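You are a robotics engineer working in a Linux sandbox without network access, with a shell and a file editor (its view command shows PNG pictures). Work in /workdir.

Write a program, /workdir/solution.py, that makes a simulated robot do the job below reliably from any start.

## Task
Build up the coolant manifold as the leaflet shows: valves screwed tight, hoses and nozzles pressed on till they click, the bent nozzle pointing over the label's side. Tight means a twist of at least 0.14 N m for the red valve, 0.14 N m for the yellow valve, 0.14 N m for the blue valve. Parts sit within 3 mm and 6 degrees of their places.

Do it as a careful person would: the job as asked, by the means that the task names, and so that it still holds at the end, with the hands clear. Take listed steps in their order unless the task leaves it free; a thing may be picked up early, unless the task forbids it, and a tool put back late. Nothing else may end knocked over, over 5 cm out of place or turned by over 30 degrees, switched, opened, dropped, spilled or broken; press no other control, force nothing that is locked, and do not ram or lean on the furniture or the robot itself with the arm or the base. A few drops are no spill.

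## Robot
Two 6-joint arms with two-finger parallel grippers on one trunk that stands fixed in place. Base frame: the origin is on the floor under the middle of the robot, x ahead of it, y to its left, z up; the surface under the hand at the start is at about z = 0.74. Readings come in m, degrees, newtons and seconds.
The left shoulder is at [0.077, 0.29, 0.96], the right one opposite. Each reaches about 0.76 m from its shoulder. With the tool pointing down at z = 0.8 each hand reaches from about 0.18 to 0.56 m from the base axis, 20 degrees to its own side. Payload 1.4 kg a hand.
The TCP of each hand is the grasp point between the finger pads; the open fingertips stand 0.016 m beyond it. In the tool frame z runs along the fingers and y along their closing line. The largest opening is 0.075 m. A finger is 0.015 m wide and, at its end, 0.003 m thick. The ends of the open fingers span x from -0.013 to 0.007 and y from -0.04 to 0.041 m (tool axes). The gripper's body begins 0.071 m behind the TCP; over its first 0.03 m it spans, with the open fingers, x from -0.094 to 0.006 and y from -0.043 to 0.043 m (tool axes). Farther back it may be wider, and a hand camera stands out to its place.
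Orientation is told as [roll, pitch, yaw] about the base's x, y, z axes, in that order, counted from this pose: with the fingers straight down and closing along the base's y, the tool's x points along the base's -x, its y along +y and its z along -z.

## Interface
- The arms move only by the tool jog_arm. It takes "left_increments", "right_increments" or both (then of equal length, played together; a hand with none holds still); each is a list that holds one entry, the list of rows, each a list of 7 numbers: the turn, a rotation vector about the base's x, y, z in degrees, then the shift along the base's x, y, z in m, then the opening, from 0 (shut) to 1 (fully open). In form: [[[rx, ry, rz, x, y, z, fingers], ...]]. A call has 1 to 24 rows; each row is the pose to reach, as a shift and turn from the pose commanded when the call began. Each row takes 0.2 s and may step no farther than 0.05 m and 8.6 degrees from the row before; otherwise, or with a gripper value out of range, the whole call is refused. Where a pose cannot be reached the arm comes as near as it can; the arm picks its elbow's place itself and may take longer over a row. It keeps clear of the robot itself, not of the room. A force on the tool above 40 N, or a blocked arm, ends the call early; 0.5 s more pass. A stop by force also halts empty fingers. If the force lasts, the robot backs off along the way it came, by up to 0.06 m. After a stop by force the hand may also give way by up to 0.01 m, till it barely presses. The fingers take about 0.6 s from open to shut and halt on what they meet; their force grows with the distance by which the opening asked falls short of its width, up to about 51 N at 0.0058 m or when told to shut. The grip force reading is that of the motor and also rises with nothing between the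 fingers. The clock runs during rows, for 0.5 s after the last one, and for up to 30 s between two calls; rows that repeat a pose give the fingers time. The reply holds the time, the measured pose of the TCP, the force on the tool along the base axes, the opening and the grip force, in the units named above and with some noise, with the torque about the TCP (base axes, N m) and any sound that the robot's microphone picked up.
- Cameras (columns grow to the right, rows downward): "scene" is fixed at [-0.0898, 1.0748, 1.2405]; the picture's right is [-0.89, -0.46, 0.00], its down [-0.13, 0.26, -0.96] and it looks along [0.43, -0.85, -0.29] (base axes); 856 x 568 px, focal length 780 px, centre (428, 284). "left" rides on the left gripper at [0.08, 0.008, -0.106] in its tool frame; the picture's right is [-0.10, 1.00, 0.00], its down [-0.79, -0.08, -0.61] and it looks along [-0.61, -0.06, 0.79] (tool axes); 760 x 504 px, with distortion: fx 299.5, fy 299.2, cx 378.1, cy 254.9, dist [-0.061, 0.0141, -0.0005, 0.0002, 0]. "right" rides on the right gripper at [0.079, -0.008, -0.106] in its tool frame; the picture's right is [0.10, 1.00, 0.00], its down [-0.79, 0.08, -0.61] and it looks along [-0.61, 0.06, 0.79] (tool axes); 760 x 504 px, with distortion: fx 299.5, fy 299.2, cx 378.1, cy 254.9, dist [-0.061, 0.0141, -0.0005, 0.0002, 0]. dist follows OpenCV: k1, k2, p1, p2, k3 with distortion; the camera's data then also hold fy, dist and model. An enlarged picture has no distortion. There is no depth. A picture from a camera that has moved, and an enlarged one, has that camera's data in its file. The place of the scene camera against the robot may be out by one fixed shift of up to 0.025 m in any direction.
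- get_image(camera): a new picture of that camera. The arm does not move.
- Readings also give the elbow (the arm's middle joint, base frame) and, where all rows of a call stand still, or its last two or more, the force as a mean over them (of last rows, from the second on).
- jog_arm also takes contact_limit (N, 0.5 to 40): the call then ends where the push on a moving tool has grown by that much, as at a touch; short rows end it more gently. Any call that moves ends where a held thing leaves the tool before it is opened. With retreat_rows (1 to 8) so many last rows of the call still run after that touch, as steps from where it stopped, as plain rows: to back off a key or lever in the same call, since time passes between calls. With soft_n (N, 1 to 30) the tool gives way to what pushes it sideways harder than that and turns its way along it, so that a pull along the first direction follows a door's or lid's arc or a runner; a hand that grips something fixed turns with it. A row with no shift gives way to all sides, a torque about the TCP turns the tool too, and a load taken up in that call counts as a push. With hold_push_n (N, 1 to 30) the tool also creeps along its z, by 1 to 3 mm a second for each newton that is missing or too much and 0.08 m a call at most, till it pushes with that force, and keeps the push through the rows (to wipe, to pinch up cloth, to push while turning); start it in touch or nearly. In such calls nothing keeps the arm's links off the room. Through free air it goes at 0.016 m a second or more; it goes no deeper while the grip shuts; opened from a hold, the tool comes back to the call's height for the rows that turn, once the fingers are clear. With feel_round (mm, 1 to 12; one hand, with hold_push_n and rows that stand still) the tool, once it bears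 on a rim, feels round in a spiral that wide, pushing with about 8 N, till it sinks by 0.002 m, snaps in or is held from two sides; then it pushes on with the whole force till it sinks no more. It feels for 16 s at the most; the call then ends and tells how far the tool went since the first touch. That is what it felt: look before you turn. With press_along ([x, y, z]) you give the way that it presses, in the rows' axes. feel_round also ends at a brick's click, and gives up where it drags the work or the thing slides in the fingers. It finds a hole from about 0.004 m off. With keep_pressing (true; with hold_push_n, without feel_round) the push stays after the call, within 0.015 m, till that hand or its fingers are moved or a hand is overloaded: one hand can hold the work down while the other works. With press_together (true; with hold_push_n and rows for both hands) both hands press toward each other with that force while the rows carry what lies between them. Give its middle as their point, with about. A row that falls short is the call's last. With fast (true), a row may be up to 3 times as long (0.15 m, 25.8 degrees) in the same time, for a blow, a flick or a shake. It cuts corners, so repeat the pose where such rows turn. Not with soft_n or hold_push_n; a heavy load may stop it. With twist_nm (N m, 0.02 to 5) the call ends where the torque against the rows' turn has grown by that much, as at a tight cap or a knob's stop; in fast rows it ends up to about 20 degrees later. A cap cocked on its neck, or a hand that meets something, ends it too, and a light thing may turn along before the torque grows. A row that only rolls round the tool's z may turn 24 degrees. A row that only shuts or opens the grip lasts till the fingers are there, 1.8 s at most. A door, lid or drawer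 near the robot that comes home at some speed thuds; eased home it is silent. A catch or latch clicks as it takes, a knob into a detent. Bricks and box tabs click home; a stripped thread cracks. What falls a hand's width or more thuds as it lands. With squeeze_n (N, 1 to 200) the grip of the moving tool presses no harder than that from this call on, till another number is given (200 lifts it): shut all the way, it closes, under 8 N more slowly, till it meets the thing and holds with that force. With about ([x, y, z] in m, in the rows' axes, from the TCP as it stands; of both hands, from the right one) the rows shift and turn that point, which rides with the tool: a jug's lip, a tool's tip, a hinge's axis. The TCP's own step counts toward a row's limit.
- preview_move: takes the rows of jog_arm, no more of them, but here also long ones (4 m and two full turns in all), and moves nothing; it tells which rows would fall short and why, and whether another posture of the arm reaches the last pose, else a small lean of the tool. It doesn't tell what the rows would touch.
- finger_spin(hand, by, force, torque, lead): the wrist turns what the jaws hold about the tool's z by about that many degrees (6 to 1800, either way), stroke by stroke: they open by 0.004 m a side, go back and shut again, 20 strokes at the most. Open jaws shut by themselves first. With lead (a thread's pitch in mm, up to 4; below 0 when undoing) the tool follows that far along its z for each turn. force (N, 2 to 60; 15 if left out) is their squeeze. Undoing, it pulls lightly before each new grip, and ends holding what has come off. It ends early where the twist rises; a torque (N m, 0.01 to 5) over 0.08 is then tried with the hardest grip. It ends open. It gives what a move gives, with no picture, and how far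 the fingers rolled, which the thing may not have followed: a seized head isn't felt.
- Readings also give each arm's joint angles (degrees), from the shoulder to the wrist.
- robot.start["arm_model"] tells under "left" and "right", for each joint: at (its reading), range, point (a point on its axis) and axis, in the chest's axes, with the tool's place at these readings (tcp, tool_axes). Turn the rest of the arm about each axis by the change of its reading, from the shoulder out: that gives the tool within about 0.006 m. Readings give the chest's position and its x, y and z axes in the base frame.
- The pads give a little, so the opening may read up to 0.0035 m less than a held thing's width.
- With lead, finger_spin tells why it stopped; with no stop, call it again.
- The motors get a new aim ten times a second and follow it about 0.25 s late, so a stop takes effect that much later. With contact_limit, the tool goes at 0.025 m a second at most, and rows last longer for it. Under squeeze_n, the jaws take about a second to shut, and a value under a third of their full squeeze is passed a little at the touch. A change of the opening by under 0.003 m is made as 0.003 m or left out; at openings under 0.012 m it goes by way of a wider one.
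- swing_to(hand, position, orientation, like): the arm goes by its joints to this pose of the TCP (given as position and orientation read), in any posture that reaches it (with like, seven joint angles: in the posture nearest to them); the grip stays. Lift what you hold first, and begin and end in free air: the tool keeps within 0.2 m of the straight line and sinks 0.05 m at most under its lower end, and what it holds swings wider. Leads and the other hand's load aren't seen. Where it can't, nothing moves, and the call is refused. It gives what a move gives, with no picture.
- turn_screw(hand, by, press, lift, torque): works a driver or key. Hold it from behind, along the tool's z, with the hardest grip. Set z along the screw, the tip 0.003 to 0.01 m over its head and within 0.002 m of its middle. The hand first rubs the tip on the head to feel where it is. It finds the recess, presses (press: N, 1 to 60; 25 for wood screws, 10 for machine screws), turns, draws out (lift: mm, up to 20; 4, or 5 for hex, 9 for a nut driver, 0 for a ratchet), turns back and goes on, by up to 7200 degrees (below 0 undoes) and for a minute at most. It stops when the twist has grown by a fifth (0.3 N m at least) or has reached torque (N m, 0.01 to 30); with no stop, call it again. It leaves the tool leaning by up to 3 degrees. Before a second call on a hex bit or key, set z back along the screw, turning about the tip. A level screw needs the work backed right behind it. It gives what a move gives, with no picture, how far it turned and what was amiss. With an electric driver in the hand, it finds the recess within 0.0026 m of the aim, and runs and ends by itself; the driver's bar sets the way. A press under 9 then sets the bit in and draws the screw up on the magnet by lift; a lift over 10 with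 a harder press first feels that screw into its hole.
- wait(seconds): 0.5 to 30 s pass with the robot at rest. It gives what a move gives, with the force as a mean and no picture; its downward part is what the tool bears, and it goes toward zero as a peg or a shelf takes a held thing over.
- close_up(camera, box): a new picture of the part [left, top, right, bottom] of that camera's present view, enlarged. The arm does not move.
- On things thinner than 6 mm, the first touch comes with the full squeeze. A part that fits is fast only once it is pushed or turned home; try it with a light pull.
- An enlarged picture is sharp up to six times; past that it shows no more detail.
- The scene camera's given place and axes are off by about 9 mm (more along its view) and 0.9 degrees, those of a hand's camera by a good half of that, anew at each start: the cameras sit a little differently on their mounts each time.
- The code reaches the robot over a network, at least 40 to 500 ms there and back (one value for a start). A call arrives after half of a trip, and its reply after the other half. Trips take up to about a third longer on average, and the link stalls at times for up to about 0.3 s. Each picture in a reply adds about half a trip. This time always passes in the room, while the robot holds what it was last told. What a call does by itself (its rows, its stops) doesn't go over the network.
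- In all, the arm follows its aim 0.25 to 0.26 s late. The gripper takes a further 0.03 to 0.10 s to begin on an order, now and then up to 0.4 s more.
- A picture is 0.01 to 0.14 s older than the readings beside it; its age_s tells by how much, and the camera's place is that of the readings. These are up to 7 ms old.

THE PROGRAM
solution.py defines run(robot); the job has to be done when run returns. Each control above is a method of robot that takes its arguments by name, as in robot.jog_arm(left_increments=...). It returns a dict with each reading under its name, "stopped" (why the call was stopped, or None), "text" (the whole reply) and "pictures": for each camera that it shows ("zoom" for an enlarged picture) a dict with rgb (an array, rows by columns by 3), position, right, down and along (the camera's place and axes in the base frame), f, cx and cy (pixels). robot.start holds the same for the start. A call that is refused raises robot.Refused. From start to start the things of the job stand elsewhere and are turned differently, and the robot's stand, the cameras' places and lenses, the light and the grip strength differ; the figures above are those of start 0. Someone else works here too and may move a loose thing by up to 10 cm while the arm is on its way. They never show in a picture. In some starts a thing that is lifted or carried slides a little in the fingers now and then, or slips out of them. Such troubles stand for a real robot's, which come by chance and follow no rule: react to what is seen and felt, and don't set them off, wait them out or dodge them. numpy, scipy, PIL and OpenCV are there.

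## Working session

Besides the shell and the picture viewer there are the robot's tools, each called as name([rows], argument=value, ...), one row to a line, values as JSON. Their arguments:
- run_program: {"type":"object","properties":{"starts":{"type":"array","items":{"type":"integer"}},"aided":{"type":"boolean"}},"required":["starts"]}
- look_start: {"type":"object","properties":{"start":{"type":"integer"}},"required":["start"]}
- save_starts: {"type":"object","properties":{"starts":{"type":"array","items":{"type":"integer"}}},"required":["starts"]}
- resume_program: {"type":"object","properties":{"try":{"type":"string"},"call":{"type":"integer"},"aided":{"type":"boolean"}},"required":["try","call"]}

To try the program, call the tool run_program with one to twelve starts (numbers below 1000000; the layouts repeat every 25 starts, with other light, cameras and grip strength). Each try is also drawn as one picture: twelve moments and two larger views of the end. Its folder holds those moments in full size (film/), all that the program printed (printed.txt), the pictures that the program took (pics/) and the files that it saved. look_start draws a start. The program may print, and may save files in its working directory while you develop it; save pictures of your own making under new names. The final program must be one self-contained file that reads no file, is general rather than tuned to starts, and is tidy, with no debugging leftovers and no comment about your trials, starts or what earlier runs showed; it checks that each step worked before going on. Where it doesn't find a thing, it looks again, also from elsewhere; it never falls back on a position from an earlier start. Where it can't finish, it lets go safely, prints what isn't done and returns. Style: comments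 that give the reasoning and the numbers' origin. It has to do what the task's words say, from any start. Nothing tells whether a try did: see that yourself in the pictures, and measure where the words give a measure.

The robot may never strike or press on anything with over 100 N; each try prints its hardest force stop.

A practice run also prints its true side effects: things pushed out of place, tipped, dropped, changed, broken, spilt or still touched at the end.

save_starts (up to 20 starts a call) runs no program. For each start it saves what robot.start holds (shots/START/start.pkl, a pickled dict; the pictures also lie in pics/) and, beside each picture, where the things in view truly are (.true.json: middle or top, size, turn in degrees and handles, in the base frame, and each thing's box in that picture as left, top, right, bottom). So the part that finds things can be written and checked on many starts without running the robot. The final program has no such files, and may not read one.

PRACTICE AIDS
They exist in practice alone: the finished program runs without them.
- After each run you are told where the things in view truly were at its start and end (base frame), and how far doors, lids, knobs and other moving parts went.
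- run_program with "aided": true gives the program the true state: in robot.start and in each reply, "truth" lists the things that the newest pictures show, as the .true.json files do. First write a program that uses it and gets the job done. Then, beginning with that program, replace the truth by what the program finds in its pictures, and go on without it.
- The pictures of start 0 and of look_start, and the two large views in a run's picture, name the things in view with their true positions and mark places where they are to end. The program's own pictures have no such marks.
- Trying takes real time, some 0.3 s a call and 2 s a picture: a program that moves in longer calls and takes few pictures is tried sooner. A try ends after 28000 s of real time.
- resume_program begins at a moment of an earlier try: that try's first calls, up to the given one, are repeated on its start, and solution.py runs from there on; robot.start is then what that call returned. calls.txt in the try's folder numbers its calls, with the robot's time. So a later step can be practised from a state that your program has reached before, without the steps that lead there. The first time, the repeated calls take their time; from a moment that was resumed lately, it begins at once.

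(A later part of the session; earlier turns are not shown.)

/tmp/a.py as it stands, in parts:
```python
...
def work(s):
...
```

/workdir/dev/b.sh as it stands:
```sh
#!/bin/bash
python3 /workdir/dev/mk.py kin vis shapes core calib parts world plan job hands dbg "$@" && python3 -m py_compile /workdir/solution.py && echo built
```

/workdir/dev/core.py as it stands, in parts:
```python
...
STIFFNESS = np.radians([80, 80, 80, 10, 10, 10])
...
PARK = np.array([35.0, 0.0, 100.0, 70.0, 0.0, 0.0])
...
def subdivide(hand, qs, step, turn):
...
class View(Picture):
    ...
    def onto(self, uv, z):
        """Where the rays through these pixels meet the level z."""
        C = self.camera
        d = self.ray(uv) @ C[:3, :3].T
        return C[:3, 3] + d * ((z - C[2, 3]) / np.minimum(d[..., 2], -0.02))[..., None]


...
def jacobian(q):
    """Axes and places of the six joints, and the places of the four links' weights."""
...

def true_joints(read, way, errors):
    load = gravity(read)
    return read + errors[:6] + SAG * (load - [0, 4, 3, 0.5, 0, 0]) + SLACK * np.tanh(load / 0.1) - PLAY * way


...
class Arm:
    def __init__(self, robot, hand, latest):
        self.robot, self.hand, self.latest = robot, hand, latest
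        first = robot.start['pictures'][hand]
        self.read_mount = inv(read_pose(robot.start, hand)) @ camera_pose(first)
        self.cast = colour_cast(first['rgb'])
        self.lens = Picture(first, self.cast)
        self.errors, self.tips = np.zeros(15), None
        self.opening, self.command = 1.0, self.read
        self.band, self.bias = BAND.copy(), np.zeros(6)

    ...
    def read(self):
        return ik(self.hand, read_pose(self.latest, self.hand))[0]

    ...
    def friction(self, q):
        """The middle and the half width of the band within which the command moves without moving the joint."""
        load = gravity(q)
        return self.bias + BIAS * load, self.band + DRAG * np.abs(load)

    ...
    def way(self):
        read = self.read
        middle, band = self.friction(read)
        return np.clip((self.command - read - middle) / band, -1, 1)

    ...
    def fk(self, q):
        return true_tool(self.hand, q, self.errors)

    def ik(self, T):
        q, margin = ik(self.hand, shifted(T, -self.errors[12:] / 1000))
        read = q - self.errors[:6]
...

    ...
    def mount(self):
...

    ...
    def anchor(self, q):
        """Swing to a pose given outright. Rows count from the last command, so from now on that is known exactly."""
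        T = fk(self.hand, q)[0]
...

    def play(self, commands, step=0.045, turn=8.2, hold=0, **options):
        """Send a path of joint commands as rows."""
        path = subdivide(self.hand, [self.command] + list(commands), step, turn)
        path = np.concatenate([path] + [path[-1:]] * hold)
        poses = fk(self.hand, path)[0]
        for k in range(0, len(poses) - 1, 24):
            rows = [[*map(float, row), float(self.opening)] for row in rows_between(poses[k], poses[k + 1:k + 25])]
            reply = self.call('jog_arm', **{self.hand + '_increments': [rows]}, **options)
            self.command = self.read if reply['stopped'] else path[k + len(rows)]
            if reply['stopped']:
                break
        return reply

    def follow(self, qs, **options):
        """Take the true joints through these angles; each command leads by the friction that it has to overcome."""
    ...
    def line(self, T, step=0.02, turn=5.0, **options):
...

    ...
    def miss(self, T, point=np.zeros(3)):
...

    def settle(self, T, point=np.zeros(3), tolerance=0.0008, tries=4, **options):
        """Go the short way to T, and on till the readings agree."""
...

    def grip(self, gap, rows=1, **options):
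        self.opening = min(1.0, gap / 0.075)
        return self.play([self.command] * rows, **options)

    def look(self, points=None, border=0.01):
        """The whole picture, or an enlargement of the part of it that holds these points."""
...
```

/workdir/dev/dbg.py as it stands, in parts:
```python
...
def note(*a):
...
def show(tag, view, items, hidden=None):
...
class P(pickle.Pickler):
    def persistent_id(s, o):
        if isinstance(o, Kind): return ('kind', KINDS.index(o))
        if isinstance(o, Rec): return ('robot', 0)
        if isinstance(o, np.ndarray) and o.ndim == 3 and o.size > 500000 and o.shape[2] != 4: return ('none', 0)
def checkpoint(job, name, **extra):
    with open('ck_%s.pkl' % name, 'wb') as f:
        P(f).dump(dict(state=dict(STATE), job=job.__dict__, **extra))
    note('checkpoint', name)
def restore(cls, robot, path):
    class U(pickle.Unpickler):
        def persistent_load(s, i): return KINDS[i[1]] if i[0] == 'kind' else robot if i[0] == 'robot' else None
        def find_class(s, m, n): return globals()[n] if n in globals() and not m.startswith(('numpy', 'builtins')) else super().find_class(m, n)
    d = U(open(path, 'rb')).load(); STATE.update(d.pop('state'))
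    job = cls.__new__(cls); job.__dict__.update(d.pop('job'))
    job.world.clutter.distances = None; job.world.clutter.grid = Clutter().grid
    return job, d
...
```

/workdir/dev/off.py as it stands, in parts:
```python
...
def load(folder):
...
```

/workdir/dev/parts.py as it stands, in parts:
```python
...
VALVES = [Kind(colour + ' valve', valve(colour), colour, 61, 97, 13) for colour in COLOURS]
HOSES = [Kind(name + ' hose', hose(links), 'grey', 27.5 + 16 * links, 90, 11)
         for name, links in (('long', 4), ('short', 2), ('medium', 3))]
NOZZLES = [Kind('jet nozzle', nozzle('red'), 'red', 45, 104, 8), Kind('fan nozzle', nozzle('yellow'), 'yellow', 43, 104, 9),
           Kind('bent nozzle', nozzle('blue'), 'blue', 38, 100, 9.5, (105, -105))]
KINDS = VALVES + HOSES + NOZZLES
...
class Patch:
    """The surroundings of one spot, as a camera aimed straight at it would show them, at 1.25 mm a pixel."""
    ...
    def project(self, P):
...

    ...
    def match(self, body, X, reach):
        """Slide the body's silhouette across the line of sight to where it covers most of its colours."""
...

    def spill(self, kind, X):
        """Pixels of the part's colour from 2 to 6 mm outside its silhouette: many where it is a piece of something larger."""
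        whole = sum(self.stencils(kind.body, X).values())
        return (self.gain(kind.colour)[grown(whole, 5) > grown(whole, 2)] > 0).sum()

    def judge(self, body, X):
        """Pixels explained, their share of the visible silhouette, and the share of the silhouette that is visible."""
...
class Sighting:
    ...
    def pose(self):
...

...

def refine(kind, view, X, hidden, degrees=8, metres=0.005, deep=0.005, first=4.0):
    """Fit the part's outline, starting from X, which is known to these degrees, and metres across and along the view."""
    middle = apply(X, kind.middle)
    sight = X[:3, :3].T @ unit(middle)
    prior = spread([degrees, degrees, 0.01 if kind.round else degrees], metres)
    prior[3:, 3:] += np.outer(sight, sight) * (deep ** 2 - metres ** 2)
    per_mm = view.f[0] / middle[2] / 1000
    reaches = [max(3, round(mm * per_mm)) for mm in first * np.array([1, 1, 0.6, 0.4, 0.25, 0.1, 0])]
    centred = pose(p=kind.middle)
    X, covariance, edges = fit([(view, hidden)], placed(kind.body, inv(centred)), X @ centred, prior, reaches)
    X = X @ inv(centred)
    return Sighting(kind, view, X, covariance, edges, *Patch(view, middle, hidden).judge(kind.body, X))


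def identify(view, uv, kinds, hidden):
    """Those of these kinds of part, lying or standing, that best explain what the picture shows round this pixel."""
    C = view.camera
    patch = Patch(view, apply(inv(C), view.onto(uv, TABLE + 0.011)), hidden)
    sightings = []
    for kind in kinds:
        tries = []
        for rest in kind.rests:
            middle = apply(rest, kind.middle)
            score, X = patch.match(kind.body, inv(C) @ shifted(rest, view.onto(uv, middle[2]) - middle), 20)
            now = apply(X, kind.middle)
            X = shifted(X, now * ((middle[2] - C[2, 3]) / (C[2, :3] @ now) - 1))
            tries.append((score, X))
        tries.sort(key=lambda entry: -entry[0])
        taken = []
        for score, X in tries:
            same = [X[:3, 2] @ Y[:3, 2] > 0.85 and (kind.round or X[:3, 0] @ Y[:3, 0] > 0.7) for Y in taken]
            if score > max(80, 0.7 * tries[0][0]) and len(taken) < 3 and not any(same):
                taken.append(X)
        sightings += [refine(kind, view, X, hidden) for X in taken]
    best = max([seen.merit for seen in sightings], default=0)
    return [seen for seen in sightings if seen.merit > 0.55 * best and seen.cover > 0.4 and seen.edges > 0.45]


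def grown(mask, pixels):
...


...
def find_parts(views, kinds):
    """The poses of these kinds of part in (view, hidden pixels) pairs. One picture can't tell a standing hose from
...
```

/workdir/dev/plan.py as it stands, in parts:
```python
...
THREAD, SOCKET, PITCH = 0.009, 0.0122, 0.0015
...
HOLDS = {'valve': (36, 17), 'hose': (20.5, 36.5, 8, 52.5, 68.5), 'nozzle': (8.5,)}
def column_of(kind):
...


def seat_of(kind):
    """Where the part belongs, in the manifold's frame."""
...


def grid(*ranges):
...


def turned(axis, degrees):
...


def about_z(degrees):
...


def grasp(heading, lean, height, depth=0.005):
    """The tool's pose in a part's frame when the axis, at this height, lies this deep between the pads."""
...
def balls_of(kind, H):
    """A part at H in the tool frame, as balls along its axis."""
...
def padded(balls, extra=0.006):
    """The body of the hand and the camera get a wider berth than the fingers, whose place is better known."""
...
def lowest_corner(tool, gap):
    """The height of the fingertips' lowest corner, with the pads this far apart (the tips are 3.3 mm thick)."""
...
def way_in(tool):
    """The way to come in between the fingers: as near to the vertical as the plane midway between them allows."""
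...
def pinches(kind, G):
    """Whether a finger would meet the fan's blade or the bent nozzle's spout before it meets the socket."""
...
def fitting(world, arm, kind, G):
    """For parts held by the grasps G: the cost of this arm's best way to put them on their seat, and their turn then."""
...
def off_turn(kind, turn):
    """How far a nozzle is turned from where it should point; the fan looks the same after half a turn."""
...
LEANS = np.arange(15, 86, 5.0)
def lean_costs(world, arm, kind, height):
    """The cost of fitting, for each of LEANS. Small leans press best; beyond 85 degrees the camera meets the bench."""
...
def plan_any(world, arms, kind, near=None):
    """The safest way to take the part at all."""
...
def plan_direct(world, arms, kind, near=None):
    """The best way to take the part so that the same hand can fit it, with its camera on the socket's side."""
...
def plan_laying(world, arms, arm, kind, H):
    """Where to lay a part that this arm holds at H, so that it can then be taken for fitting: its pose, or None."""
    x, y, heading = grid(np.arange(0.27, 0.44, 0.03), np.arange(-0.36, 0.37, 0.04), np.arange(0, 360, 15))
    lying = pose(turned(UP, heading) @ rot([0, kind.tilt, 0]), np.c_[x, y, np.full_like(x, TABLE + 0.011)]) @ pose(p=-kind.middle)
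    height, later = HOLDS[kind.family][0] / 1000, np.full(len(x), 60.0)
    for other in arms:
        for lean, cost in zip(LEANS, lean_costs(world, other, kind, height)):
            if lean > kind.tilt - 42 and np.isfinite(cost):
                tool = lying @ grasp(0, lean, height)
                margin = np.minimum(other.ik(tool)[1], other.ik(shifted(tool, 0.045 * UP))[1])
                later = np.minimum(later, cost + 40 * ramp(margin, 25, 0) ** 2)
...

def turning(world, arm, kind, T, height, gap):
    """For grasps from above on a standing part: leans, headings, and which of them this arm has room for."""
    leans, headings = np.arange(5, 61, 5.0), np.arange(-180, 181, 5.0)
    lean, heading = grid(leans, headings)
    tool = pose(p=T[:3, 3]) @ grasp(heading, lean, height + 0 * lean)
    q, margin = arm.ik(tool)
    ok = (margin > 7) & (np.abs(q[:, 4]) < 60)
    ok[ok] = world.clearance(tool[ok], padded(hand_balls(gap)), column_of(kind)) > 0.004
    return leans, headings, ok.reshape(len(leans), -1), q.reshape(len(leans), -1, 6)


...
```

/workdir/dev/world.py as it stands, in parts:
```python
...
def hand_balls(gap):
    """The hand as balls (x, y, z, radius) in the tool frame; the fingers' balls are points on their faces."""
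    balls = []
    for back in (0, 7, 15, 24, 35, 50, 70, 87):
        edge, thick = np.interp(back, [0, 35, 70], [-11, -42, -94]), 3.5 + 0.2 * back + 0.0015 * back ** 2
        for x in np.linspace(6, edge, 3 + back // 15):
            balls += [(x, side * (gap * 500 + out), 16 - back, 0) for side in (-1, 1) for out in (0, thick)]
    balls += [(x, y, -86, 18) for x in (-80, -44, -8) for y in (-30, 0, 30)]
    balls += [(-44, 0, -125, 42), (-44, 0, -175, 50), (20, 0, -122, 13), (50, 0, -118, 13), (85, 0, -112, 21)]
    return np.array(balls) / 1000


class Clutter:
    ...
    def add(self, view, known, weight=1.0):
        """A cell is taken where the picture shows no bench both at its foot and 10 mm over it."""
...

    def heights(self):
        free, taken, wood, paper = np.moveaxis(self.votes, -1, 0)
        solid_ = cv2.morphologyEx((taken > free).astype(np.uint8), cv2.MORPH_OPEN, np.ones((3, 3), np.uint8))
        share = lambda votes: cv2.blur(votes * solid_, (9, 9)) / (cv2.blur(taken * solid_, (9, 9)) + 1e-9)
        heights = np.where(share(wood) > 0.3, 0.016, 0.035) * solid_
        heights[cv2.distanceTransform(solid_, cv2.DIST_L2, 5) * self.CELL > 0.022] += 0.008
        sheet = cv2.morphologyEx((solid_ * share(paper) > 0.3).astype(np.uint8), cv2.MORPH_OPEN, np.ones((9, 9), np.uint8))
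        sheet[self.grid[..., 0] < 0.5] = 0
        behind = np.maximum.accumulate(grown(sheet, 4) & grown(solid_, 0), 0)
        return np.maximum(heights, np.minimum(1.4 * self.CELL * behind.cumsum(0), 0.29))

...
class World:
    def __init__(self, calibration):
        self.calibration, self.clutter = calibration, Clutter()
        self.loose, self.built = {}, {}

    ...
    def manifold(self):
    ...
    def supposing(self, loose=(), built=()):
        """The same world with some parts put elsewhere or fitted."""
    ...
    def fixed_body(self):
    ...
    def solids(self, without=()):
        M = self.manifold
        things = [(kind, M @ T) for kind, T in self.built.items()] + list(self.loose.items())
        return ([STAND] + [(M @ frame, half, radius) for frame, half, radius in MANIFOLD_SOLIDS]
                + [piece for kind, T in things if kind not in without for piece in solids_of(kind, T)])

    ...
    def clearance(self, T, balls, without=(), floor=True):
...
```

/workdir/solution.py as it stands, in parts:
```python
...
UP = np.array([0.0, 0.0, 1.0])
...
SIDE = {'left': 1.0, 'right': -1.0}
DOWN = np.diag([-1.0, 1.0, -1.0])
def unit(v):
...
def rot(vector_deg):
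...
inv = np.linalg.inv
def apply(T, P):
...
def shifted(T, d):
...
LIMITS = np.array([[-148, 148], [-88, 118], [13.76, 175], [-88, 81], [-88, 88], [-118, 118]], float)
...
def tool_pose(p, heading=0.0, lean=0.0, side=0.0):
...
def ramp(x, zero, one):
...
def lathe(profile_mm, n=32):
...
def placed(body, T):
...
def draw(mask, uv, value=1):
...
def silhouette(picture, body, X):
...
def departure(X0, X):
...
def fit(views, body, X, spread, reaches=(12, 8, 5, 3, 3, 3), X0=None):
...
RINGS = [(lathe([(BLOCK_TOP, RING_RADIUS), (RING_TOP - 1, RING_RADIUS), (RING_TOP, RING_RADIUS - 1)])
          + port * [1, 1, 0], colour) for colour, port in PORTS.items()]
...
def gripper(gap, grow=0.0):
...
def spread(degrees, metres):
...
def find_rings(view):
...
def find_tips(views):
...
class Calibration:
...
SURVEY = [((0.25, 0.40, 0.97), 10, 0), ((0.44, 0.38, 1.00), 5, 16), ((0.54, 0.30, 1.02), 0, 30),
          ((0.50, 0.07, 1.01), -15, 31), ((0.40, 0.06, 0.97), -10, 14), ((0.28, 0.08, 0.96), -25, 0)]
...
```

```bash
cd /workdir/dev; python3 - <<'E'
s=open('core.py').read()
s=s.replace('''    def play(self, commands, step=0.045, turn=8.2, hold=0, **options):
        """Send a path of joint commands as rows."""
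        path = subdivide(self.hand, [self.command] + list(commands), step, turn)
        path = np.concatenate([path] + [path[-1:]] * hold)
        poses = fk(self.hand, path)[0]
''','''    def play(self, commands, step=0.045, turn=8.2, first=0, hold=0, **options):
        """Send a path of joint commands as rows; first and hold are rows that stand still before and after it."""
        commands = np.clip(commands, LIMITS[:, 0] + 0.5, LIMITS[:, 1] - 0.5)
        path = subdivide(self.hand, [self.command] + list(commands), step, turn)
        path = np.concatenate([path[:1]] * first + [path] + [path[-1:]] * hold)
        poses, self.heard = fk(self.hand, path)[0], ''
''')
s=s.replace('''            self.command = self.read if reply['stopped'] else path[k + len(rows)]
''','''            self.command = self.read if reply['stopped'] else path[k + len(rows)]
            self.heard += str(reply.get('heard') or '')
''')
s=s.replace('''    def grip(self, gap, rows=1, **options):''','''    def bearing(self, T, point):
        """A function that gives the command under which this point of the tool, held at T, presses down with a force."""
        q = self.ik(T)[0]
        per_newton = yielding(q, T[:3, :3] @ point)[0]
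        middle, band = self.friction(q)
        rest = q - (self.q - self.read) + middle
        return lambda force: rest + np.sign(per_newton * force) * band * np.minimum(1, np.abs(per_newton) / 0.1) + per_newton * force

    def twist(self, point):
        """The torque that the tool meets about the vertical through this point."""
        return (np.array(self.latest[self.hand + '_torque']) + np.cross(self.tool[:3, 3] - point, self.force))[2]

    def grip(self, gap, rows=1, **options):''')
s=s.replace('''def true_joints(''','''def yielding(q, lever):
    """For a newton pressed down at this offset from the TCP: the joints' give in degrees, and that point's in mm."""
    axes, places, _ = jacobian(q)
    torque = -np.cross(axes, lever[..., None, :] - places) @ UP
    return torque / STIFFNESS, 1000 * np.radians(torque ** 2 / STIFFNESS).sum(-1)


def true_joints(''')
s=s.replace("        self.opening, self.command = 1.0, self.read\n","        self.opening, self.command, self.heard = 1.0, self.read, ''\n")
open('core.py','w').write(s)

s=open('parts.py').read()
old=s[s.index("def refine("):s.index("    per_mm = view.f[0] / middle[2] / 1000")]
new='''def refine(kind, view, X, hidden, degrees=8, metres=0.005, first=4.0):
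    """Fit the part's outline, starting from X, which is known to these degrees and metres in the base's axes."""
    middle = apply(X, kind.middle)
    axes = np.kron(np.eye(2), (view.camera @ X)[:3, :3])
    prior = axes.T @ spread(degrees, metres) @ axes
    if kind.round:
        prior[2], prior[:, 2], prior[2, 2] = 0, 0, 1e-8
'''
s=s.replace(old,new)
s=s.replace('''            score, X = patch.match(kind.body, inv(C) @ shifted(rest, view.onto(uv, middle[2]) - middle), 20)
            now = apply(X, kind.middle)
            X = shifted(X, now * ((middle[2] - C[2, 3]) / (C[2, :3] @ now) - 1))
            tries.append((score, X))
''','''            tries.append(patch.slide(kind, shifted(rest, view.onto(uv, middle[2]) - middle), 20))
''')
s=s.replace('''    def spill(self''','''    def slide(self, kind, T, reach):
        """The same for a part at T in the base frame, which stays at its height."""
        C = self.view.camera
        score, X = self.match(kind.body, inv(C) @ T, reach)
        middle = apply(X, kind.middle)
        scale = (apply(T, kind.middle)[2] - C[2, 3]) / min(C[2, :3] @ middle, -0.001)
        return score, shifted(X, middle * (np.clip(scale, 0.8, 1.25) - 1))

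    def spill(self''')
open('parts.py','w').write(s)

s=open('world.py').read()
s=s.replace("self.loose, self.built = {}, {}","self.loose, self.placed, self.built = {}, {}, {}")
s=s.replace("things = [(kind, M @ T) for kind, T in self.built.items()] + list(self.loose.items())","things = [(kind, M @ T) for kind, T in {**self.built, **self.placed}.items()] + list(self.loose.items())")
s=s.replace("(-44, 0, -175, 50), (20","(-44, 0, -175, 50), (-44, 0, -235, 42), (20")
s=s.replace('''    def heights(self):''','''    def forget(self, points):
        """Clear the cells under a part that was taken for clutter before it was found."""
        mask = np.zeros(self.SHAPE, np.uint8)
        draw(mask, ((points[:, :2] - self.CORNER) / self.CELL)[:, ::-1])
        self.votes[(grown(mask, 4) > 0) & (self.votes[..., 2] < 0.5 * self.votes[..., 1])] = 0
        self.distances = None

    def heights(self):''')
open('world.py','w').write(s)

s=open('plan.py').read()
s=s.replace("np.arange(-0.36, 0.37, 0.04)","np.arange(-0.32, 0.33, 0.04)")
old=s[s.index("def turning("):]
new='''def sweeps(world, arm, kind, height, gap):
    """The unbroken ranges of heading through which this arm can turn about a standing part: (lean, headings, joints)."""
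    leans, headings = np.arange(5, 61, 5.0), np.arange(-180, 181, 5.0)
    lean, heading = grid(leans, headings)
    tool = world.manifold @ seat_of(kind) @ grasp(heading, lean, height + 0 * lean)
    q, margin = arm.ik(tool)
    ok = (margin > 7) & (np.abs(q[:, 4]) < 60)
    ok[ok] = world.clearance(tool[ok], padded(hand_balls(gap)), column_of(kind)) > 0.004
    for lean, row, joints in zip(leans, ok.reshape(len(leans), -1), q.reshape(len(leans), -1, 6)):
        for first, end in np.flatnonzero(np.diff(np.r_[0, row, 0])).reshape(-1, 2):
            yield lean, headings[first:end], joints[first:end]


VALVE_HOLD, VALVE_GAP, TOP_GAP = 0.040, 0.042, 0.040


def plan_screwing(world, arms, kind, near):
    """The arm, lean and end headings of the longest stroke; the arm that is there already gets 25 degrees' credit."""
    plans = [(headings[-1] - headings[0] - 0.8 * lean + 25 * (arm is near), arm, lean, headings[-1], headings[0])
             for arm in arms for lean, headings, _ in sweeps(world, arm, kind, VALVE_HOLD, VALVE_GAP) if len(headings) > 6]
    return max(plans, key=lambda plan: plan[0])[1:] if plans else None


def plan_pressing(world, arms, kind, turn, near):
    """A grasp from above on a part that stands at this turn, from which it can be turned right (or nearer to that) and
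    pressed hard: the arm, lean, and the headings before and after."""
    height, plans = top_hold(kind), []
    needed = 0.0 if kind.round else -off_turn(kind, turn)
    for arm in arms:
        for lean, headings, q in sweeps(world, arm, kind, height, TOP_GAP):
            ends = np.clip(headings + needed, headings[0], headings[-1])
            per_newton, give = yielding(q, np.zeros((len(q), 3)))
            pressed = q + 26 * per_newton
            room = np.minimum(pressed - LIMITS[:, 0], LIMITS[:, 1] - pressed).min(1)
            cost = np.interp(ends, headings, 2 * give + 10 * ramp(room, 4, -8) + 0.05 * np.abs(q[:, 4]) + 0.01 * np.abs(q[:, 5]))
            cost += 0.3 * np.abs(ends - headings - needed) + 15 * (np.abs(ends - headings - needed) > 0.5) + 6 * (arm is not near)
            cost += 0.02 * np.abs(q - arm.q).max(1) + 4 * ramp(np.minimum(ends - headings[0], headings[-1] - ends), 15, 0)
            for error in (-8, 8):
                cost[pinches(kind, grasp(headings - turn + error, lean + 0 * headings, height + 0 * headings, 0.007))] = np.inf
            plans.append((cost.min(), arm, lean, headings[cost.argmin()], ends[cost.argmin()]))
    best = min(plans, key=lambda plan: plan[0], default=[np.inf])
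    return best[1:] if np.isfinite(best[0]) else None


def top_hold(kind):
    return 0.010 if kind.family == 'nozzle' else 0.0365
'''
s=s.replace(old,new)
open('plan.py','w').write(s)
E
cat > job.py <<'E'
from plan import *
#BEGIN
RING_POINTS = np.vstack([points for points, _ in RINGS])


class Trouble(Exception):
    """A step did not work; the job goes on from what is then seen and felt."""


class Eyes:
    """Moving the arms about the bench, and measuring with their cameras."""

    def __init__(self, robot):
        self.latest = dict(robot.start)
        self.arms = [Arm(robot, hand, self.latest) for hand in SIDE]
        self.calibration = Calibration(self.arms)
        self.world = World(self.calibration)
        self.last_seen = {}

    def route(self, arm, q):
        balls = [padded(hand_balls(gap)) for gap in {arm.gap, arm.gap if arm.load else arm.opening * 0.075}]
        return self.world.route(arm, q, np.vstack(balls + ([balls_of(arm.load, arm.hold)] if arm.load else [])))

    def park(self, arm):
        home = PARK * [SIDE[arm.hand], 1, 1, 1, 1, 1]
        if np.abs(arm.q - home).max() > 12:
            arm.follow(self.route(arm, home) if self.calibration.place is not None else [home])

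    def travel(self, arm, q, hold=2):
        """Go to these joint angles round all that is known to be in the way, with the other arm parked."""
        self.park(self.arms[arm is self.arms[0]])
        for _ in range(3):
            stopped = arm.follow(self.route(arm, q), hold=hold)['stopped']
            self.check_load(arm)
            if not stopped:
                return
            note('travel stopped', stopped)
        raise Trouble('the arm was stopped on its way: %s' % stopped)

    def check_load(self, arm):
        if arm.load and arm.gap < 0.003:
            kind, arm.load = arm.load, None
            self.last_seen[kind] = (self.last_seen[kind] + arm.tool[:3, 3]) / 2
            raise Trouble('the %s is not in the fingers' % kind.name)

    def calibrate(self, arm):
        """Five enlarged pictures of the rings, from postures as unlike each other as can be."""
        rng, n = np.random.default_rng(0), 4000
        R = (turned(UP, rng.uniform(-80, 80, n)) @ turned([1.0, 0, 0], rng.uniform(-35, 35, n))
             @ turned([0, -1.0, 0], rng.uniform(-10, 60, n)) @ DOWN)
        camera = self.world.manifold[:3, 3] + 0.035 * UP - (R @ unit([-0.25, 0, 1])) * rng.uniform(0.24, 0.34, (n, 1))
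        T = pose(R, camera - R @ arm.mount[:3, 3])
        q, margin = arm.ik(T)
        q = q[(margin > 12) & (q[:, 2] > 45) & (T[:, 2, 3] > 0.93) & (camera[:, 2] > 0.92) & (T[:, 0, 3] > 0.27)]
        used = [sighting[0] for sighting in self.calibration.sightings[arm]] + [arm.q]
        for _ in range(5):
            used.append(q[np.linalg.norm(q[:, None] - np.array(used), axis=2).min(1).argmax()])
        for q in sorted(used[-5:], key=lambda q: q[5]):
            arm.follow([q], hold=3)
            view = arm.look(apply(self.world.manifold, RING_POINTS), 0.03 if len(self.calibration.sightings[arm]) < 3 else 0.015)
            rings = find_rings(view)
            if rings:
                self.calibration.add(view, *rings)

    def survey(self):
        """Each arm looks over its half of the bench and measures its own errors; then the parts and all else are mapped."""
        views = []
        for arm in self.arms[::-1]:
            arm.anchor(PARK * [SIDE[arm.hand], 1, 1, 1, 1, 1])
        for arm in self.arms:
            self.park(self.arms[arm is self.arms[0]])
            own = []
            for T in viewpoints(arm):
                arm.follow([ik(arm.hand, T)[0]], hold=3)
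                own.append(arm.look())
                rings = find_rings(own[-1])
                if rings:
                    self.calibration.add(own[-1], *rings)
            arm.tips = find_tips(own)
            if self.calibration.place is None:
                raise Trouble('the manifold was not found')
            self.calibrate(arm)
            views += own
        self.take_stock(views)

    def fixed_mask(self, view, pixels=2):
        return grown(silhouette(view, self.world.fixed_body(), inv(view.camera) @ self.world.manifold), pixels)

    def note_place(self, kind, T):
        self.world.loose[kind], self.last_seen[kind] = T, apply(T, kind.middle)

    def take_stock(self, views):
        for kind, seen in find_parts([(view, view.hidden | self.fixed_mask(view)) for view in views], KINDS).items():
            self.note_place(kind, seen.pose)
        for view in views:
            known = self.fixed_mask(view, 0)
            for kind, T in self.world.loose.items():
                known |= silhouette(view, kind.body, inv(view.camera) @ T)
            self.world.clutter.add(view, grown(known, 3) | grown(view.hidden, 3))

    def search(self, kind):
        """Look for a part that is not where it was, first near that place and then all over the bench."""
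        spot, views = self.last_seen.setdefault(kind, self.world.manifold[:3, 3]), []
        alike = [other for other in KINDS if other.colour == kind.colour and other not in self.world.built]
        for arm in sorted(self.arms, key=lambda arm: -SIDE[arm.hand] * spot[1]):
            arm.opening = 1.0
            poses = [shifted(T, 0.03 * UP) for T in viewpoints(arm)]
            for T in sorted(poses, key=lambda T: -unit(apply(inv(T @ arm.mount), spot)) @ unit([0, -0.25, 1])):
                self.travel(arm, arm.ik(T)[0], hold=3)
                view = arm.look()
                views.append((view, view.hidden | self.fixed_mask(view)))
                show('search', view, [], views[-1][1])
                seen = find_parts(views, alike).get(kind) if len(views) > 1 else None
                if seen and seen.good and all(np.linalg.norm(apply(T, other.middle) - seen.middle) > 0.018 or len(views) > 8
                                              for other, T in self.world.loose.items()):
                    note('found', kind.name, 1000 * seen.middle, 1000 * (seen.middle - spot), np.round([seen.cover, seen.edges, seen.support], 2))
                    self.note_place(kind, seen.pose)
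                    return self.world.clutter.forget(apply(seen.pose, kind.points))
        raise Trouble('the %s is nowhere to be seen' % kind.name)

    def sight(self, arm, kind):
        """Measure a loose part in an enlarged picture of where it should be."""
        T = self.world.loose[kind]
        view = arm.look(apply(T, kind.points), 0.018)
        hidden = view.hidden | self.fixed_mask(view)
        middle = apply(inv(view.camera) @ T, kind.middle)
        X = Patch(view, middle, hidden).slide(kind, T, 10)[1]
        seen = refine(kind, view, X, hidden, degrees=[4, 4, 10], metres=[0.005, 0.005, 0.0025], first=5)
        if min(seen.cover, seen.edges) < 0.7:
            note('doubt', np.round([seen.cover, seen.edges, seen.visible], 2))
            others = identify(view, view.project(middle), [kind], hidden) + [refine(kind, view, seen.X, hidden, degrees=12, first=5)]
            seen = max([seen] + others, key=lambda seen: seen.merit)
        show('sight', view, [(kind.body, seen.X)], hidden)
        note('sight', kind.name, seen.good, np.round([seen.cover, seen.edges, seen.visible], 2), np.round(1000 * (seen.middle - apply(T, kind.middle)), 1), 'tilt', round(np.degrees(np.arccos(seen.pose[2, 2]))), 'z', round(1000 * seen.middle[2], 1))
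        if not seen.good:
            del self.world.loose[kind]
            raise Trouble('the %s is not where it was' % kind.name)
        self.note_place(kind, seen.pose)

    def feel(self, arm, view, degrees=5, metres=0.003):
        """Measure how the part sits in the fingers, which hold its axis in the plane midway between them."""
        kind, H = arm.load, arm.hold
        axis = unit(H[:3, 2] * [1, 0, 1])
        H = pose(Rotation.align_vectors([axis], [H[:3, 2]])[0].as_matrix() @ H[:3, :3], H[:3, 3] * [1, 0, 1])
        across = H[1, :3]
        free = np.eye(3) - np.outer(across, across)
        prior = np.zeros((6, 6))
        prior[:3, :3] = np.radians(degrees) ** 2 * np.outer(across, across) + np.radians(1.0) ** 2 * free
        prior[2, 2] = np.radians(0.01 if kind.round else 6) ** 2
        prior[3:, 3:] = metres ** 2 * free + 0.0007 ** 2 * np.outer(across, across)
        hidden = silhouette(view, gripper(view.gap, 0.5), inv(arm.mount))
        best = None
        for swing, slide in ((0, 0), (-12, 0), (12, 0), (0, -0.006), (0, 0.006), (-25, 0), (25, 0)):
            X = inv(arm.mount) @ pose(rot([0, swing, 0])) @ H @ pose(p=slide * UP)
            tried = fit([(view, hidden)], kind.body, X, prior, reaches(view, X, 4, 3))
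            best = tried if best is None or tried[2] > best[2] + 0.05 else best
            if best[2] > 0.8:
                break
        X, covariance, share = best
        show('held', view, [(kind.body, X)], hidden)
        note('held', kind.name, round(share, 2), np.round(1000 * departure(H, arm.mount @ X), 1), 'gap', arm.gap)
        if share < 0.45:
            raise Trouble('the %s sits oddly in the fingers' % kind.name)
        arm.hold = arm.mount @ X

    def locate(self, view, M, kind, hidden):
        """The manifold's pose as this picture shows it round the part's seat, starting from M."""
        centre = seat_of(kind)
        X = inv(view.camera) @ M @ centre
        body = placed([piece for piece in self.world.fixed_body() if piece[1]], inv(centre))
        start = Patch(view, X[:3, 3], hidden).match(body, X, 6)[1]
        tries = [fit([(view, hidden)], body, first, spread(0.8, 0.003), reaches(view, X, 3), X) for first in (X, start)]
        X1, covariance, share = max(tries, key=lambda tried: tried[2])
        show('seat', view, [(body, X1)], hidden)
        note('  seat', round(share, 2), np.round(1000 * departure(X, X1), 1), np.round(1000 * np.sqrt(np.diag(covariance))[3:], 1))
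        return view.camera @ X1 @ inv(centre) if share > 0.4 else M

    def aim(self, arm, M):
        """One enlarged picture of the held part and of what it goes onto, so that the arm's errors cancel between them."""
        kind = arm.load
        target = apply(M @ seat_of(kind), lathe([(-25, 16), (10, 16)], 8))
        view = arm.look(np.vstack([target, apply(arm.tool @ arm.hold, kind.points)]), 0.008)
        self.feel(arm, view, 3, 0.002)
        return self.locate(view, M, kind, grown(view.hidden | silhouette(view, kind.body, inv(arm.mount) @ arm.hold), 3))

    def gauge(self, arm, kind, M):
        """Measure a part that stands on its seat, not yet fast; returns the manifold's pose as this arm sees it."""
        guess = self.world.placed[kind]
        view = arm.look(np.vstack([apply(M @ guess, kind.points), apply(M @ guess, lathe([(-20, 16)], 8))]), 0.008)
        X = inv(view.camera) @ M @ guess
        X = Patch(view, X[:3, 3], view.hidden).match(kind.body, X, 5)[1]
        prior = spread([2, 2, 0.01 if kind.round else 12], 0.003)
        X, _, share = max((fit([(view, view.hidden)], kind.body, X @ about_z(turn), prior, reaches(view, X, 3, 3))
                           for turn in ((0.0,) if kind.round else (0.0, -20.0, 20.0))), key=lambda tried: tried[2])
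        cover = Patch(view, X[:3, 3], view.hidden).judge(kind.body, X)[1]
        show('gauge', view, [(kind.body, X)], view.hidden)
        if share < 0.4 or cover < 0.3:
            note('gauge failed', share, cover)
            del self.world.placed[kind]
            raise Trouble('the %s no longer stands on its seat' % kind.name)
        M = self.locate(view, M, kind, grown(view.hidden | silhouette(view, kind.body, X), 3))
        T = self.world.placed[kind] = inv(M) @ view.camera @ X
        note('gauge', np.round([share, cover], 2), np.round(1000 * (T[:3, 3] - seat_of(kind)[:3, 3]), 1), 'tilt', round(np.degrees(np.arccos(min(1, T[2, 2]))), 1), 'turn', round(turn_of(T), 1))
        return M


def reaches(view, X, *first):
    """How far (pixels) to seek edges in each round of a fit: these millimetres first, then ever less."""
    return [max(3, round(mm * view.f[0] / X[2, 3] / 1000)) for mm in (*first, 2, 1.2, 0.7, 0.4, 0)]


def turn_of(T):
    return np.degrees(np.arctan2(T[1, 0], T[0, 0]))


def viewpoints(arm):
    side = SIDE[arm.hand]
    return [tool_pose(np.multiply(p, [1, side, 1]), heading * side, lean) for p, heading, lean in SURVEY]
E
cat > hands.py <<'E'
from job import *
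#BEGIN
class Hands(Eyes):
    """The single steps of the work."""

    def pick(self, kind, plan):
        """Take a loose part by the grasp that plan gives, which is chosen anew after each close look at the part."""
        choice = plan(self.world, self.arms, kind)
        arm = choice.arm
        for looks in range(4):
            T = self.world.loose[kind]
            tool = T @ choice.G
            over = shifted(tool, max(0.045, apply(T, kind.points)[:, 2].max() + 0.02 - lowest_corner(tool, choice.gap)) * UP)
            off = departure(arm.tool, over)
            if looks and np.linalg.norm(off[3:]) < 0.02 and np.linalg.norm(off[:3]) < 0.25:
                break
            arm.opening = min(1.0, (choice.gap + 0.025) / 0.075)
            self.travel(arm, arm.ik(over)[0], hold=3)
            self.sight(arm, kind)
            choice = plan(self.world, [arm], kind, arm.tool)
            if not choice:
                raise Trouble('the %s lies otherwise than it seemed to' % kind.name)
        else:
            raise Trouble('no steady grasp was found on the %s' % kind.name)
        note('pick', kind.name, arm.hand, 'cost', round(choice.cost, 1), 'gap', choice.gap, 'slant', round(np.degrees(np.arcsin(tool[2, 1]))), 'lean', round(np.degrees(np.arccos(-choice.G[2, 2]))), 'q', arm.ik(tool)[0].round())
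        arm.opening, way = choice.gap / 0.075, way_in(tool)
        start = max(0.022, (over[2, 3] - tool[2, 3]) - 0.025)
        for height, tolerance, tries in ((start, 0.002, 3), (0.008, 0.003, 1), (0.0, 0.0013, 2)):
            arm.settle(shifted(tool, height * way), tolerance=tolerance, tries=tries)
            note('  down', np.round(1000 * arm.miss(shifted(tool, height * way)), 1), self.latest['stopped'] or '', arm.force)
        arm.grip(0.0, rows=3, squeeze_n=200)
        note('  shut', arm.gap, choice.width, np.round(1000 * arm.miss(tool), 1), arm.force)
        hold = inv(arm.tool) @ T
        hold[1, 3] -= apply(hold, choice.G[2, 3] * UP)[1]
        if arm.gap < 0.003:
            arm.grip(choice.gap)
            arm.line(over)
            raise Trouble('the fingers missed the %s' % kind.name)
        arm.load, arm.hold = kind, hold
        del self.world.loose[kind]
        arm.line(shifted(arm.tool, 0.06 * UP), step=0.012, hold=2)
        self.check_load(arm)
        return arm

    def lay_aside(self, arm):
        """Lay the held part on a free place before the manifold, turned so that it can be taken for fitting."""
        kind = arm.load
        T = plan_laying(self.world, self.arms, arm, kind, arm.hold)
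        if T is None:
            raise Trouble('there is no room to lay the %s down' % kind.name)
        tool = T @ inv(arm.hold)
        note('lay', kind.name, 1000 * apply(T, kind.middle), 'heading', round(np.degrees(np.arctan2(T[1, 2], T[0, 2]))), 'q', arm.ik(tool)[0].round())
        self.travel(arm, arm.ik(shifted(tool, 0.035 * UP))[0], hold=1)
        for height in (0.012, 0.0):
            arm.settle(shifted(tool, height * UP), tolerance=0.002, tries=1 if height else 2)
        note('  laid', np.round(1000 * arm.miss(tool), 1), arm.force)
        self.check_load(arm)
        self.note_place(kind, arm.tool @ arm.hold)
        arm.load = None
        arm.grip(arm.gap + 0.007, rows=2)
        arm.opening = min(1.0, (arm.gap + 0.010) / 0.075)
        arm.line(shifted(arm.tool, 0.045 * way_in(arm.tool)), step=0.012)

    def put(self, arm):
        """Set the held part into its port or onto its ball, and see that it has gone in. Returns the seat as seen."""
        kind = arm.load
        self.feel(arm, arm.look(apply(arm.tool @ arm.hold, kind.points), 0.008))
        cost, turn = fitting(self.world, arm, kind, inv(arm.hold)[None])
        note('put', kind.name, cost, turn)
        if not np.isfinite(cost[0]):
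            raise Trouble('the %s cannot be fitted as it is held' % kind.name)
        M, seat = self.world.manifold, seat_of(kind) @ about_z(turn[0])
        mouth, rest = (THREAD, 0.005) if kind.family == 'valve' else (SOCKET, 0.001)

        def goal(height):
            return shifted(M @ seat @ inv(arm.hold), height * UP)

        def go(height, **options):
            arm.settle(goal(height), arm.hold[:3, 3], **options)
            self.check_load(arm)
            note('  at %.0f' % (1000 * height), 1000 * error(), arm.force, self.latest['stopped'] or '', arm.heard)

        def error():
            return (arm.tool @ arm.hold - M @ seat)[:3, 3]

        self.travel(arm, arm.ik(goal(mouth + 0.028))[0], hold=1)
        go(mouth + 0.012, tolerance=0.003, tries=2)
        M = self.aim(arm, M)
        for _ in range(5):
            go(mouth + 0.004, tolerance=0.001, tries=3)
            M = self.aim(arm, M)
            for _ in range(3):
                go(mouth + 0.0015, tolerance=0.0009, tries=2)
                if np.linalg.norm(error()[:2]) < (0.0011 if kind.family == 'valve' else 0.0016):
                    break
            for height in np.linspace(mouth, rest - 0.002, 3 if kind.family == 'valve' else 4)[1:]:
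                go(height, tolerance=0.0005, tries=1)
            for force in (2, 5):
                if error()[2] > rest + 0.0015:
                    press = arm.bearing(goal(rest), arm.hold[:3, 3])
                    arm.play([press(force)] * 2 + [press(0.5)], hold=1)
                    note('  nudged', force, 1000 * error(), arm.force, arm.heard)
            M = self.aim(arm, M)
            note('  in?', 1000 * error())
            if error()[2] < rest + 0.002 and np.linalg.norm(error()[:2]) < 0.004:
                return M @ seat
            arm.line(shifted(arm.tool, (mouth + 0.007 - error()[2]) * UP), hold=1)
        arm.line(shifted(arm.tool, 0.03 * UP))
        raise Trouble('the %s does not go onto its seat' % kind.name)

    def let_stand(self, arm, seat):
        """Let go of a part that stands on its seat but is not fast yet."""
        kind, turn = arm.load, turn_of(inv(self.world.manifold) @ arm.tool @ arm.hold)
        self.world.placed[kind] = shifted(seat_of(kind) @ about_z(turn), (0.005 if kind.family == 'valve' else 0.001) * UP)
        self.last_seen[kind], arm.load = seat[:3, 3], None
        arm.grip(TOP_GAP, rows=2)

    def withdraw(self, arm):
        """Take open fingers off a standing part, upward and back along themselves."""
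        arm.line(shifted(arm.tool, 0.05 * unit(UP - arm.tool[:3, 2])), step=0.012)

    def straddle(self, arm, kind, G, M):
        """Bring the open fingers round a standing part, to the grasp G; the part is measured on the way."""
        def goal():
            return M @ shifted(seat_of(kind), (self.world.placed[kind] - seat_of(kind))[2, 3] * UP) @ G

        off = departure(arm.tool, goal())
        if np.linalg.norm(off[3:]) > 0.03 or np.linalg.norm(off[:3]) > 0.6:
            for other in self.arms:
                if np.linalg.norm((other.tool - goal())[:3, 3]) < 0.05:
                    self.withdraw(other)
            out = unit(UP - goal()[:3, 2]) * (kind.length - G[2, 3] + 0.025)
            arm.opening = 0.055 / 0.075
            self.travel(arm, arm.ik(shifted(goal(), out))[0], hold=3)
            M = self.gauge(arm, kind, M)
            arm.opening = TOP_GAP / 0.075
            arm.settle(shifted(goal(), 0.5 * out), tolerance=0.003, tries=2)
        arm.line(goal(), step=0.01, hold=2)
        return self.gauge(arm, kind, M)

    def nearest_arm(self, kind):
        place = apply(self.world.manifold, seat_of(kind)[:3, 3])
        return min(self.arms, key=lambda arm: np.linalg.norm(arm.tool[:3, 3] - place))

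    def screw(self, kind):
        """Turn a valve down stroke by stroke, till it is home and the fingers feel that it is tight."""
        plan = plan_screwing(self.world, self.arms, kind, self.nearest_arm(kind))
        if not plan:
            raise Trouble('there is no room to turn the %s' % kind.name)
        arm, lean, first, last = plan
        note('screw', kind.name, arm.hand, lean, first, last)
        seat, middle = seat_of(kind), (first + last) / 2
        heading = np.clip(turn_of(inv(self.world.manifold) @ arm.tool @ DOWN), last, first)
        M = self.straddle(arm, kind, grasp(heading, lean, VALVE_HOLD), self.world.manifold)

        def height():
            return (self.world.placed[kind] - seat)[2, 3]

        def sweep(to, below=0.0, **options):
            nonlocal heading
            headings = np.linspace(heading, to, 2 + int(abs(to - heading) / 7.8))[1:]
            tool = M @ seat @ grasp(headings, lean + 0 * headings, VALVE_HOLD + height() - below + 0 * headings)
            stopped = arm.follow(arm.ik(tool)[0], **options)['stopped']
            heading = turn_of(inv(M) @ arm.tool @ DOWN) if stopped else to
            if stopped: note('  sweep stopped', stopped)

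        def stroke(squeeze, feel=False):
            """One stroke, pressing 1.5 mm down so that the thread takes. With feel, the twist is read half way."""
            sweep(first, hold=1)
            arm.opening, twist = 0.0, None
            sweep(middle if feel else last, 0.0015, first=2, hold=feel, squeeze_n=squeeze)
            if feel:
                twist = arm.twist((M @ seat)[:3, 3])
                sweep(last, 0.0015)
            note('  stroke', squeeze, twist and round(twist, 2), round(arm.twist((M @ seat)[:3, 3]), 2), arm.gap, arm.force, arm.heard)
            self.world.placed[kind][2, 3] -= np.clip(height(), 0, PITCH * (first - last) / 360)
            arm.grip(VALVE_GAP)
            return twist

        free, squeeze = stroke(30, feel=True), 30
        for _ in range(8):
            before = height()
            for _ in range(min(5, int(np.ceil(before / PITCH * 360 / (first - last) - 0.2)))):
                stroke(30)
            sweep(middle, hold=2)
            M = self.gauge(arm, kind, M)
            self.world.placed[kind][2, 3] = seat[2, 3] + np.clip(height(), 0, 0.006)
            if height() < 0.0007:
                if stroke(squeeze, feel=True) - min(max(free, 0), 0.15) > 0.18:
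                    self.world.built[kind] = seat
                    del self.world.placed[kind]
                    return self.withdraw(arm)
                squeeze = min(squeeze + 7, 50)
        raise Trouble('the %s does not come tight' % kind.name)

    def press(self, arm, seat, forces):
        """Press the held part down in ever harder pulses till it clicks; then a light pull tells whether it is fast."""
        kind, point = arm.load, arm.hold[:3, 3]
        before = apply(arm.tool, point)
        press = arm.bearing(pose(arm.tool[:3, :3], arm.tool[:3, 3] + (seat[:3, 3] - before) * [1, 1, 0]), point)
        for force in forces:
            arm.play([press(force)] * 3 + [press(3)])
            note('  pressed', force, 1000 * (apply(arm.tool, point) - before), arm.force, self.latest['stopped'] or '', arm.heard, arm.gap)
            self.check_load(arm)
            if 'snap' in arm.heard or 'click' in arm.heard or before[2] - apply(arm.tool, point)[2] > 0.007:
                break
        else:
            if forces[-1] < 25:
                arm.play([press(0.5)], hold=1)
                return False
        arm.play([press(0), press(-3), press(-6)], hold=2, step=0.02)
        rise = apply(arm.tool, point)[2] - before[2]
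        note('  pulled', round(1000 * rise, 1), arm.force, self.latest['stopped'] or '', arm.gap)
        self.check_load(arm)
        if rise > 0.006:
            self.world.placed.pop(kind, None)
            arm.line(shifted(arm.tool, 0.02 * UP), hold=2)
            raise Trouble('the %s came off at a light pull' % kind.name)
        arm.play([press(0)], hold=1)
        turn = turn_of(inv(self.world.manifold) @ arm.tool @ arm.hold)
        self.world.placed.pop(kind, None)
        self.world.built[kind], arm.load = seat_of(kind) @ about_z(turn), None
        arm.grip(TOP_GAP, rows=2)
        self.withdraw(arm)
        return True

    def press_from_above(self, kind):
        """Take a part that stands loose on its ball from above, turn it to point as it should, and press it home."""
        M, height = self.world.manifold, top_hold(kind)
        for _ in range(6):
            plan = plan_pressing(self.world, self.arms, kind, turn_of(self.world.placed[kind]), self.nearest_arm(kind))
            if not plan:
                break
            arm, lean, start, end = plan
            note('above', kind.name, arm.hand, lean, start, end)
            M = self.straddle(arm, kind, grasp(start, lean, height, 0.007), M)
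            T = self.world.placed[kind]
            needed = 0.0 if kind.round else -off_turn(kind, turn_of(T))
            turn = np.clip(needed, end - start - 8, end - start + 8)
            upright = M @ pose(p=T[:3, 3])
            arm.settle(upright @ grasp(start, lean, height, 0.007), tolerance=0.0012, tries=3)
            arm.load, arm.hold = kind, inv(arm.tool) @ upright @ about_z(turn_of(T))
            arm.grip(0.0, rows=3, squeeze_n=200)
            note('  shut', arm.gap, 'turn', round(turn, 1), 1000 * arm.miss(upright @ grasp(start, lean, height, 0.007)))
            self.check_load(arm)
            if abs(turn) > 1.5:
                tool = upright @ about_z(np.linspace(0, turn, 2 + int(abs(turn) / 7))[1:]) @ inv(upright) @ arm.tool
                arm.follow(arm.ik(shifted(tool, -0.001 * UP))[0], hold=2)
            if kind.round or abs(needed) < 4:
                return self.press(arm, upright, (16, 20, 24, 28, 31))
            self.let_stand(arm, upright)
        raise Trouble('the %s could not be turned right' % kind.name)


class Job(Hands):
    """The order of the work, and what to do when a step fails."""

    def move_aside(self, kind):
        self.lay_aside(self.pick(kind, plan_any))

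    def make_room(self, kind, place):
        """Move the loose part that lies nearest to this place, other than this kind."""
        distances = {other: np.linalg.norm(apply(T, other.middle) - place) for other, T in self.world.loose.items() if other is not kind}
        for other in sorted(distances, key=distances.get):
            if distances[other] < 0.16 and plan_any(self.world, self.arms, other):
                return self.move_aside(other)
        raise Trouble('no hand can get at the %s' % kind.name)

    def pick_early(self):
        """Fetch, while that is still easy, one part that the parts fitted before it would put out of reach."""
        waiting = [kind for kind in KINDS if kind not in self.world.built]
        for n, kind in enumerate(waiting):
            if n and kind in self.world.loose:
                later = self.world.supposing(built={other: seat_of(other) for other in waiting[:n]})
                now, then = plan_any(self.world, self.arms, kind), plan_any(later, self.arms, kind)
                if now and (not then or then.cost > now.cost + 5):
                    note('early', kind.name, now.cost, then and then.cost)
                    self.move_aside(kind)
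                    return True
        return False

    def advance(self, kind, tries):
        """One step toward having this part fast, from wherever it is now."""
        world = self.world
        for arm in self.arms:
            if arm.load:
                return self.lay_aside(arm)
        if kind in world.placed:
            return self.screw(kind) if kind.family == 'valve' else self.press_from_above(kind)
        if kind not in world.loose:
            return self.search(kind)
        if not tries and kind in (VALVES[0], HOSES[0], NOZZLES[0]):
            for _ in range(4):
                if not self.pick_early():
                    break
        direct, other = plan_direct(world, self.arms, kind), plan_any(world, self.arms, kind)
        note('next', kind.name, direct and round(direct.cost, 1), other and round(other.cost, 1))
        if direct and direct.cost < 20 + 8 * tries:
            arm = self.pick(kind, plan_direct)
            seat = self.put(arm)
            if kind.family == 'valve' or not kind.round or not self.press(arm, seat, (14, 18)):
                self.let_stand(arm, seat)
        elif not other:
            self.make_room(kind, self.last_seen[kind])
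        elif not any(np.isfinite(lean_costs(world, arm, kind, HOLDS[kind.family][0] / 1000)[LEANS > kind.tilt - 40]).any() for arm in self.arms):
            self.make_room(kind, apply(world.manifold, seat_of(kind)[:3, 3]) - [0.08, 0, 0])
        else:
            self.move_aside(kind)

    def build(self):
        for kind in KINDS:
            for tries in range(20):
                if kind in self.world.built:
                    break
                try:
                    self.advance(kind, tries)
                except Trouble as trouble:
                    print('%s: %s' % (kind.name, trouble))
                    note('TROUBLE', trouble)
                checkpoint(self, '%03d' % STATE['n'])
            if kind not in self.world.built:
                raise Trouble('the %s could not be fitted' % kind.name)
E
sed -i 's/        self.opening, self.command, self.heard = 1.0, self.read, ..$/&\n        self.load = self.hold = None/' core.py
cat > y1.py <<'E'
def go(robot):
    J=Job(robot); J.survey(); checkpoint(J,'%03d'%STATE['n'])
    try: J.build()
    finally:
        for a in J.arms: J.park(a)
E
python3 - <<'E'
s=open('/workdir/dev/dbg.py').read()
s=s.replace("    note('checkpoint', name)\n","")
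s=s.replace("    with open('ck_%s.pkl' % name, 'wb') as f:","    import gzip\n    d, job.world.clutter.distances = job.world.clutter.distances, None\n    with gzip.open('ck_%s.pkl' % name, 'wb', 1) as f:")
s=s.replace("job=job.__dict__, **extra))\n","job=job.__dict__, **extra))\n    job.world.clutter.distances = d\n")
s=s.replace("    d = U(open(path, 'rb')).load()","    import gzip\n    d = U(gzip.open(path, 'rb')).load()")
s=s.replace("o.ndim == 3 and o.size > 500000 and o.shape[2] != 4","o.ndim == 3 and o.size > 300000 and o.shape[2] != 4")
s=s.replace("        if isinstance(o, Rec):","        if isinstance(o, np.ndarray) and o.ndim == 3 and o.shape == (320, 560, 4) and os.path.exists('votes.npy') and STATE.get('votes') == float(o.sum()): return ('votes', os.path.abspath('votes.npy'))\n        if isinstance(o, Rec):")
s=s.replace("    import gzip\n    d, job","    import gzip\n    if not os.path.exists('votes.npy'): np.save('votes.npy', job.world.clutter.votes); STATE['votes'] = float(job.world.clutter.votes.sum())\n    d, job")
s=s.replace("robot if i[0] == 'robot' else None","robot if i[0] == 'robot' else np.load(os.path.dirname(path) + '/votes.npy') if i[0] == 'votes' else None")
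open('/workdir/dev/dbg.py','w').write(s)
E
./b.sh y1; df -h /workdir | tail -1; du -sh /workdir/runs; python3 -m pyflakes /workdir/solution.py 2>&1 | head
```

```text
built
/dev/vda        252G  4.0G   78G   5% /
2.2G	/workdir/runs
python3.13: No module named pyflakes
```

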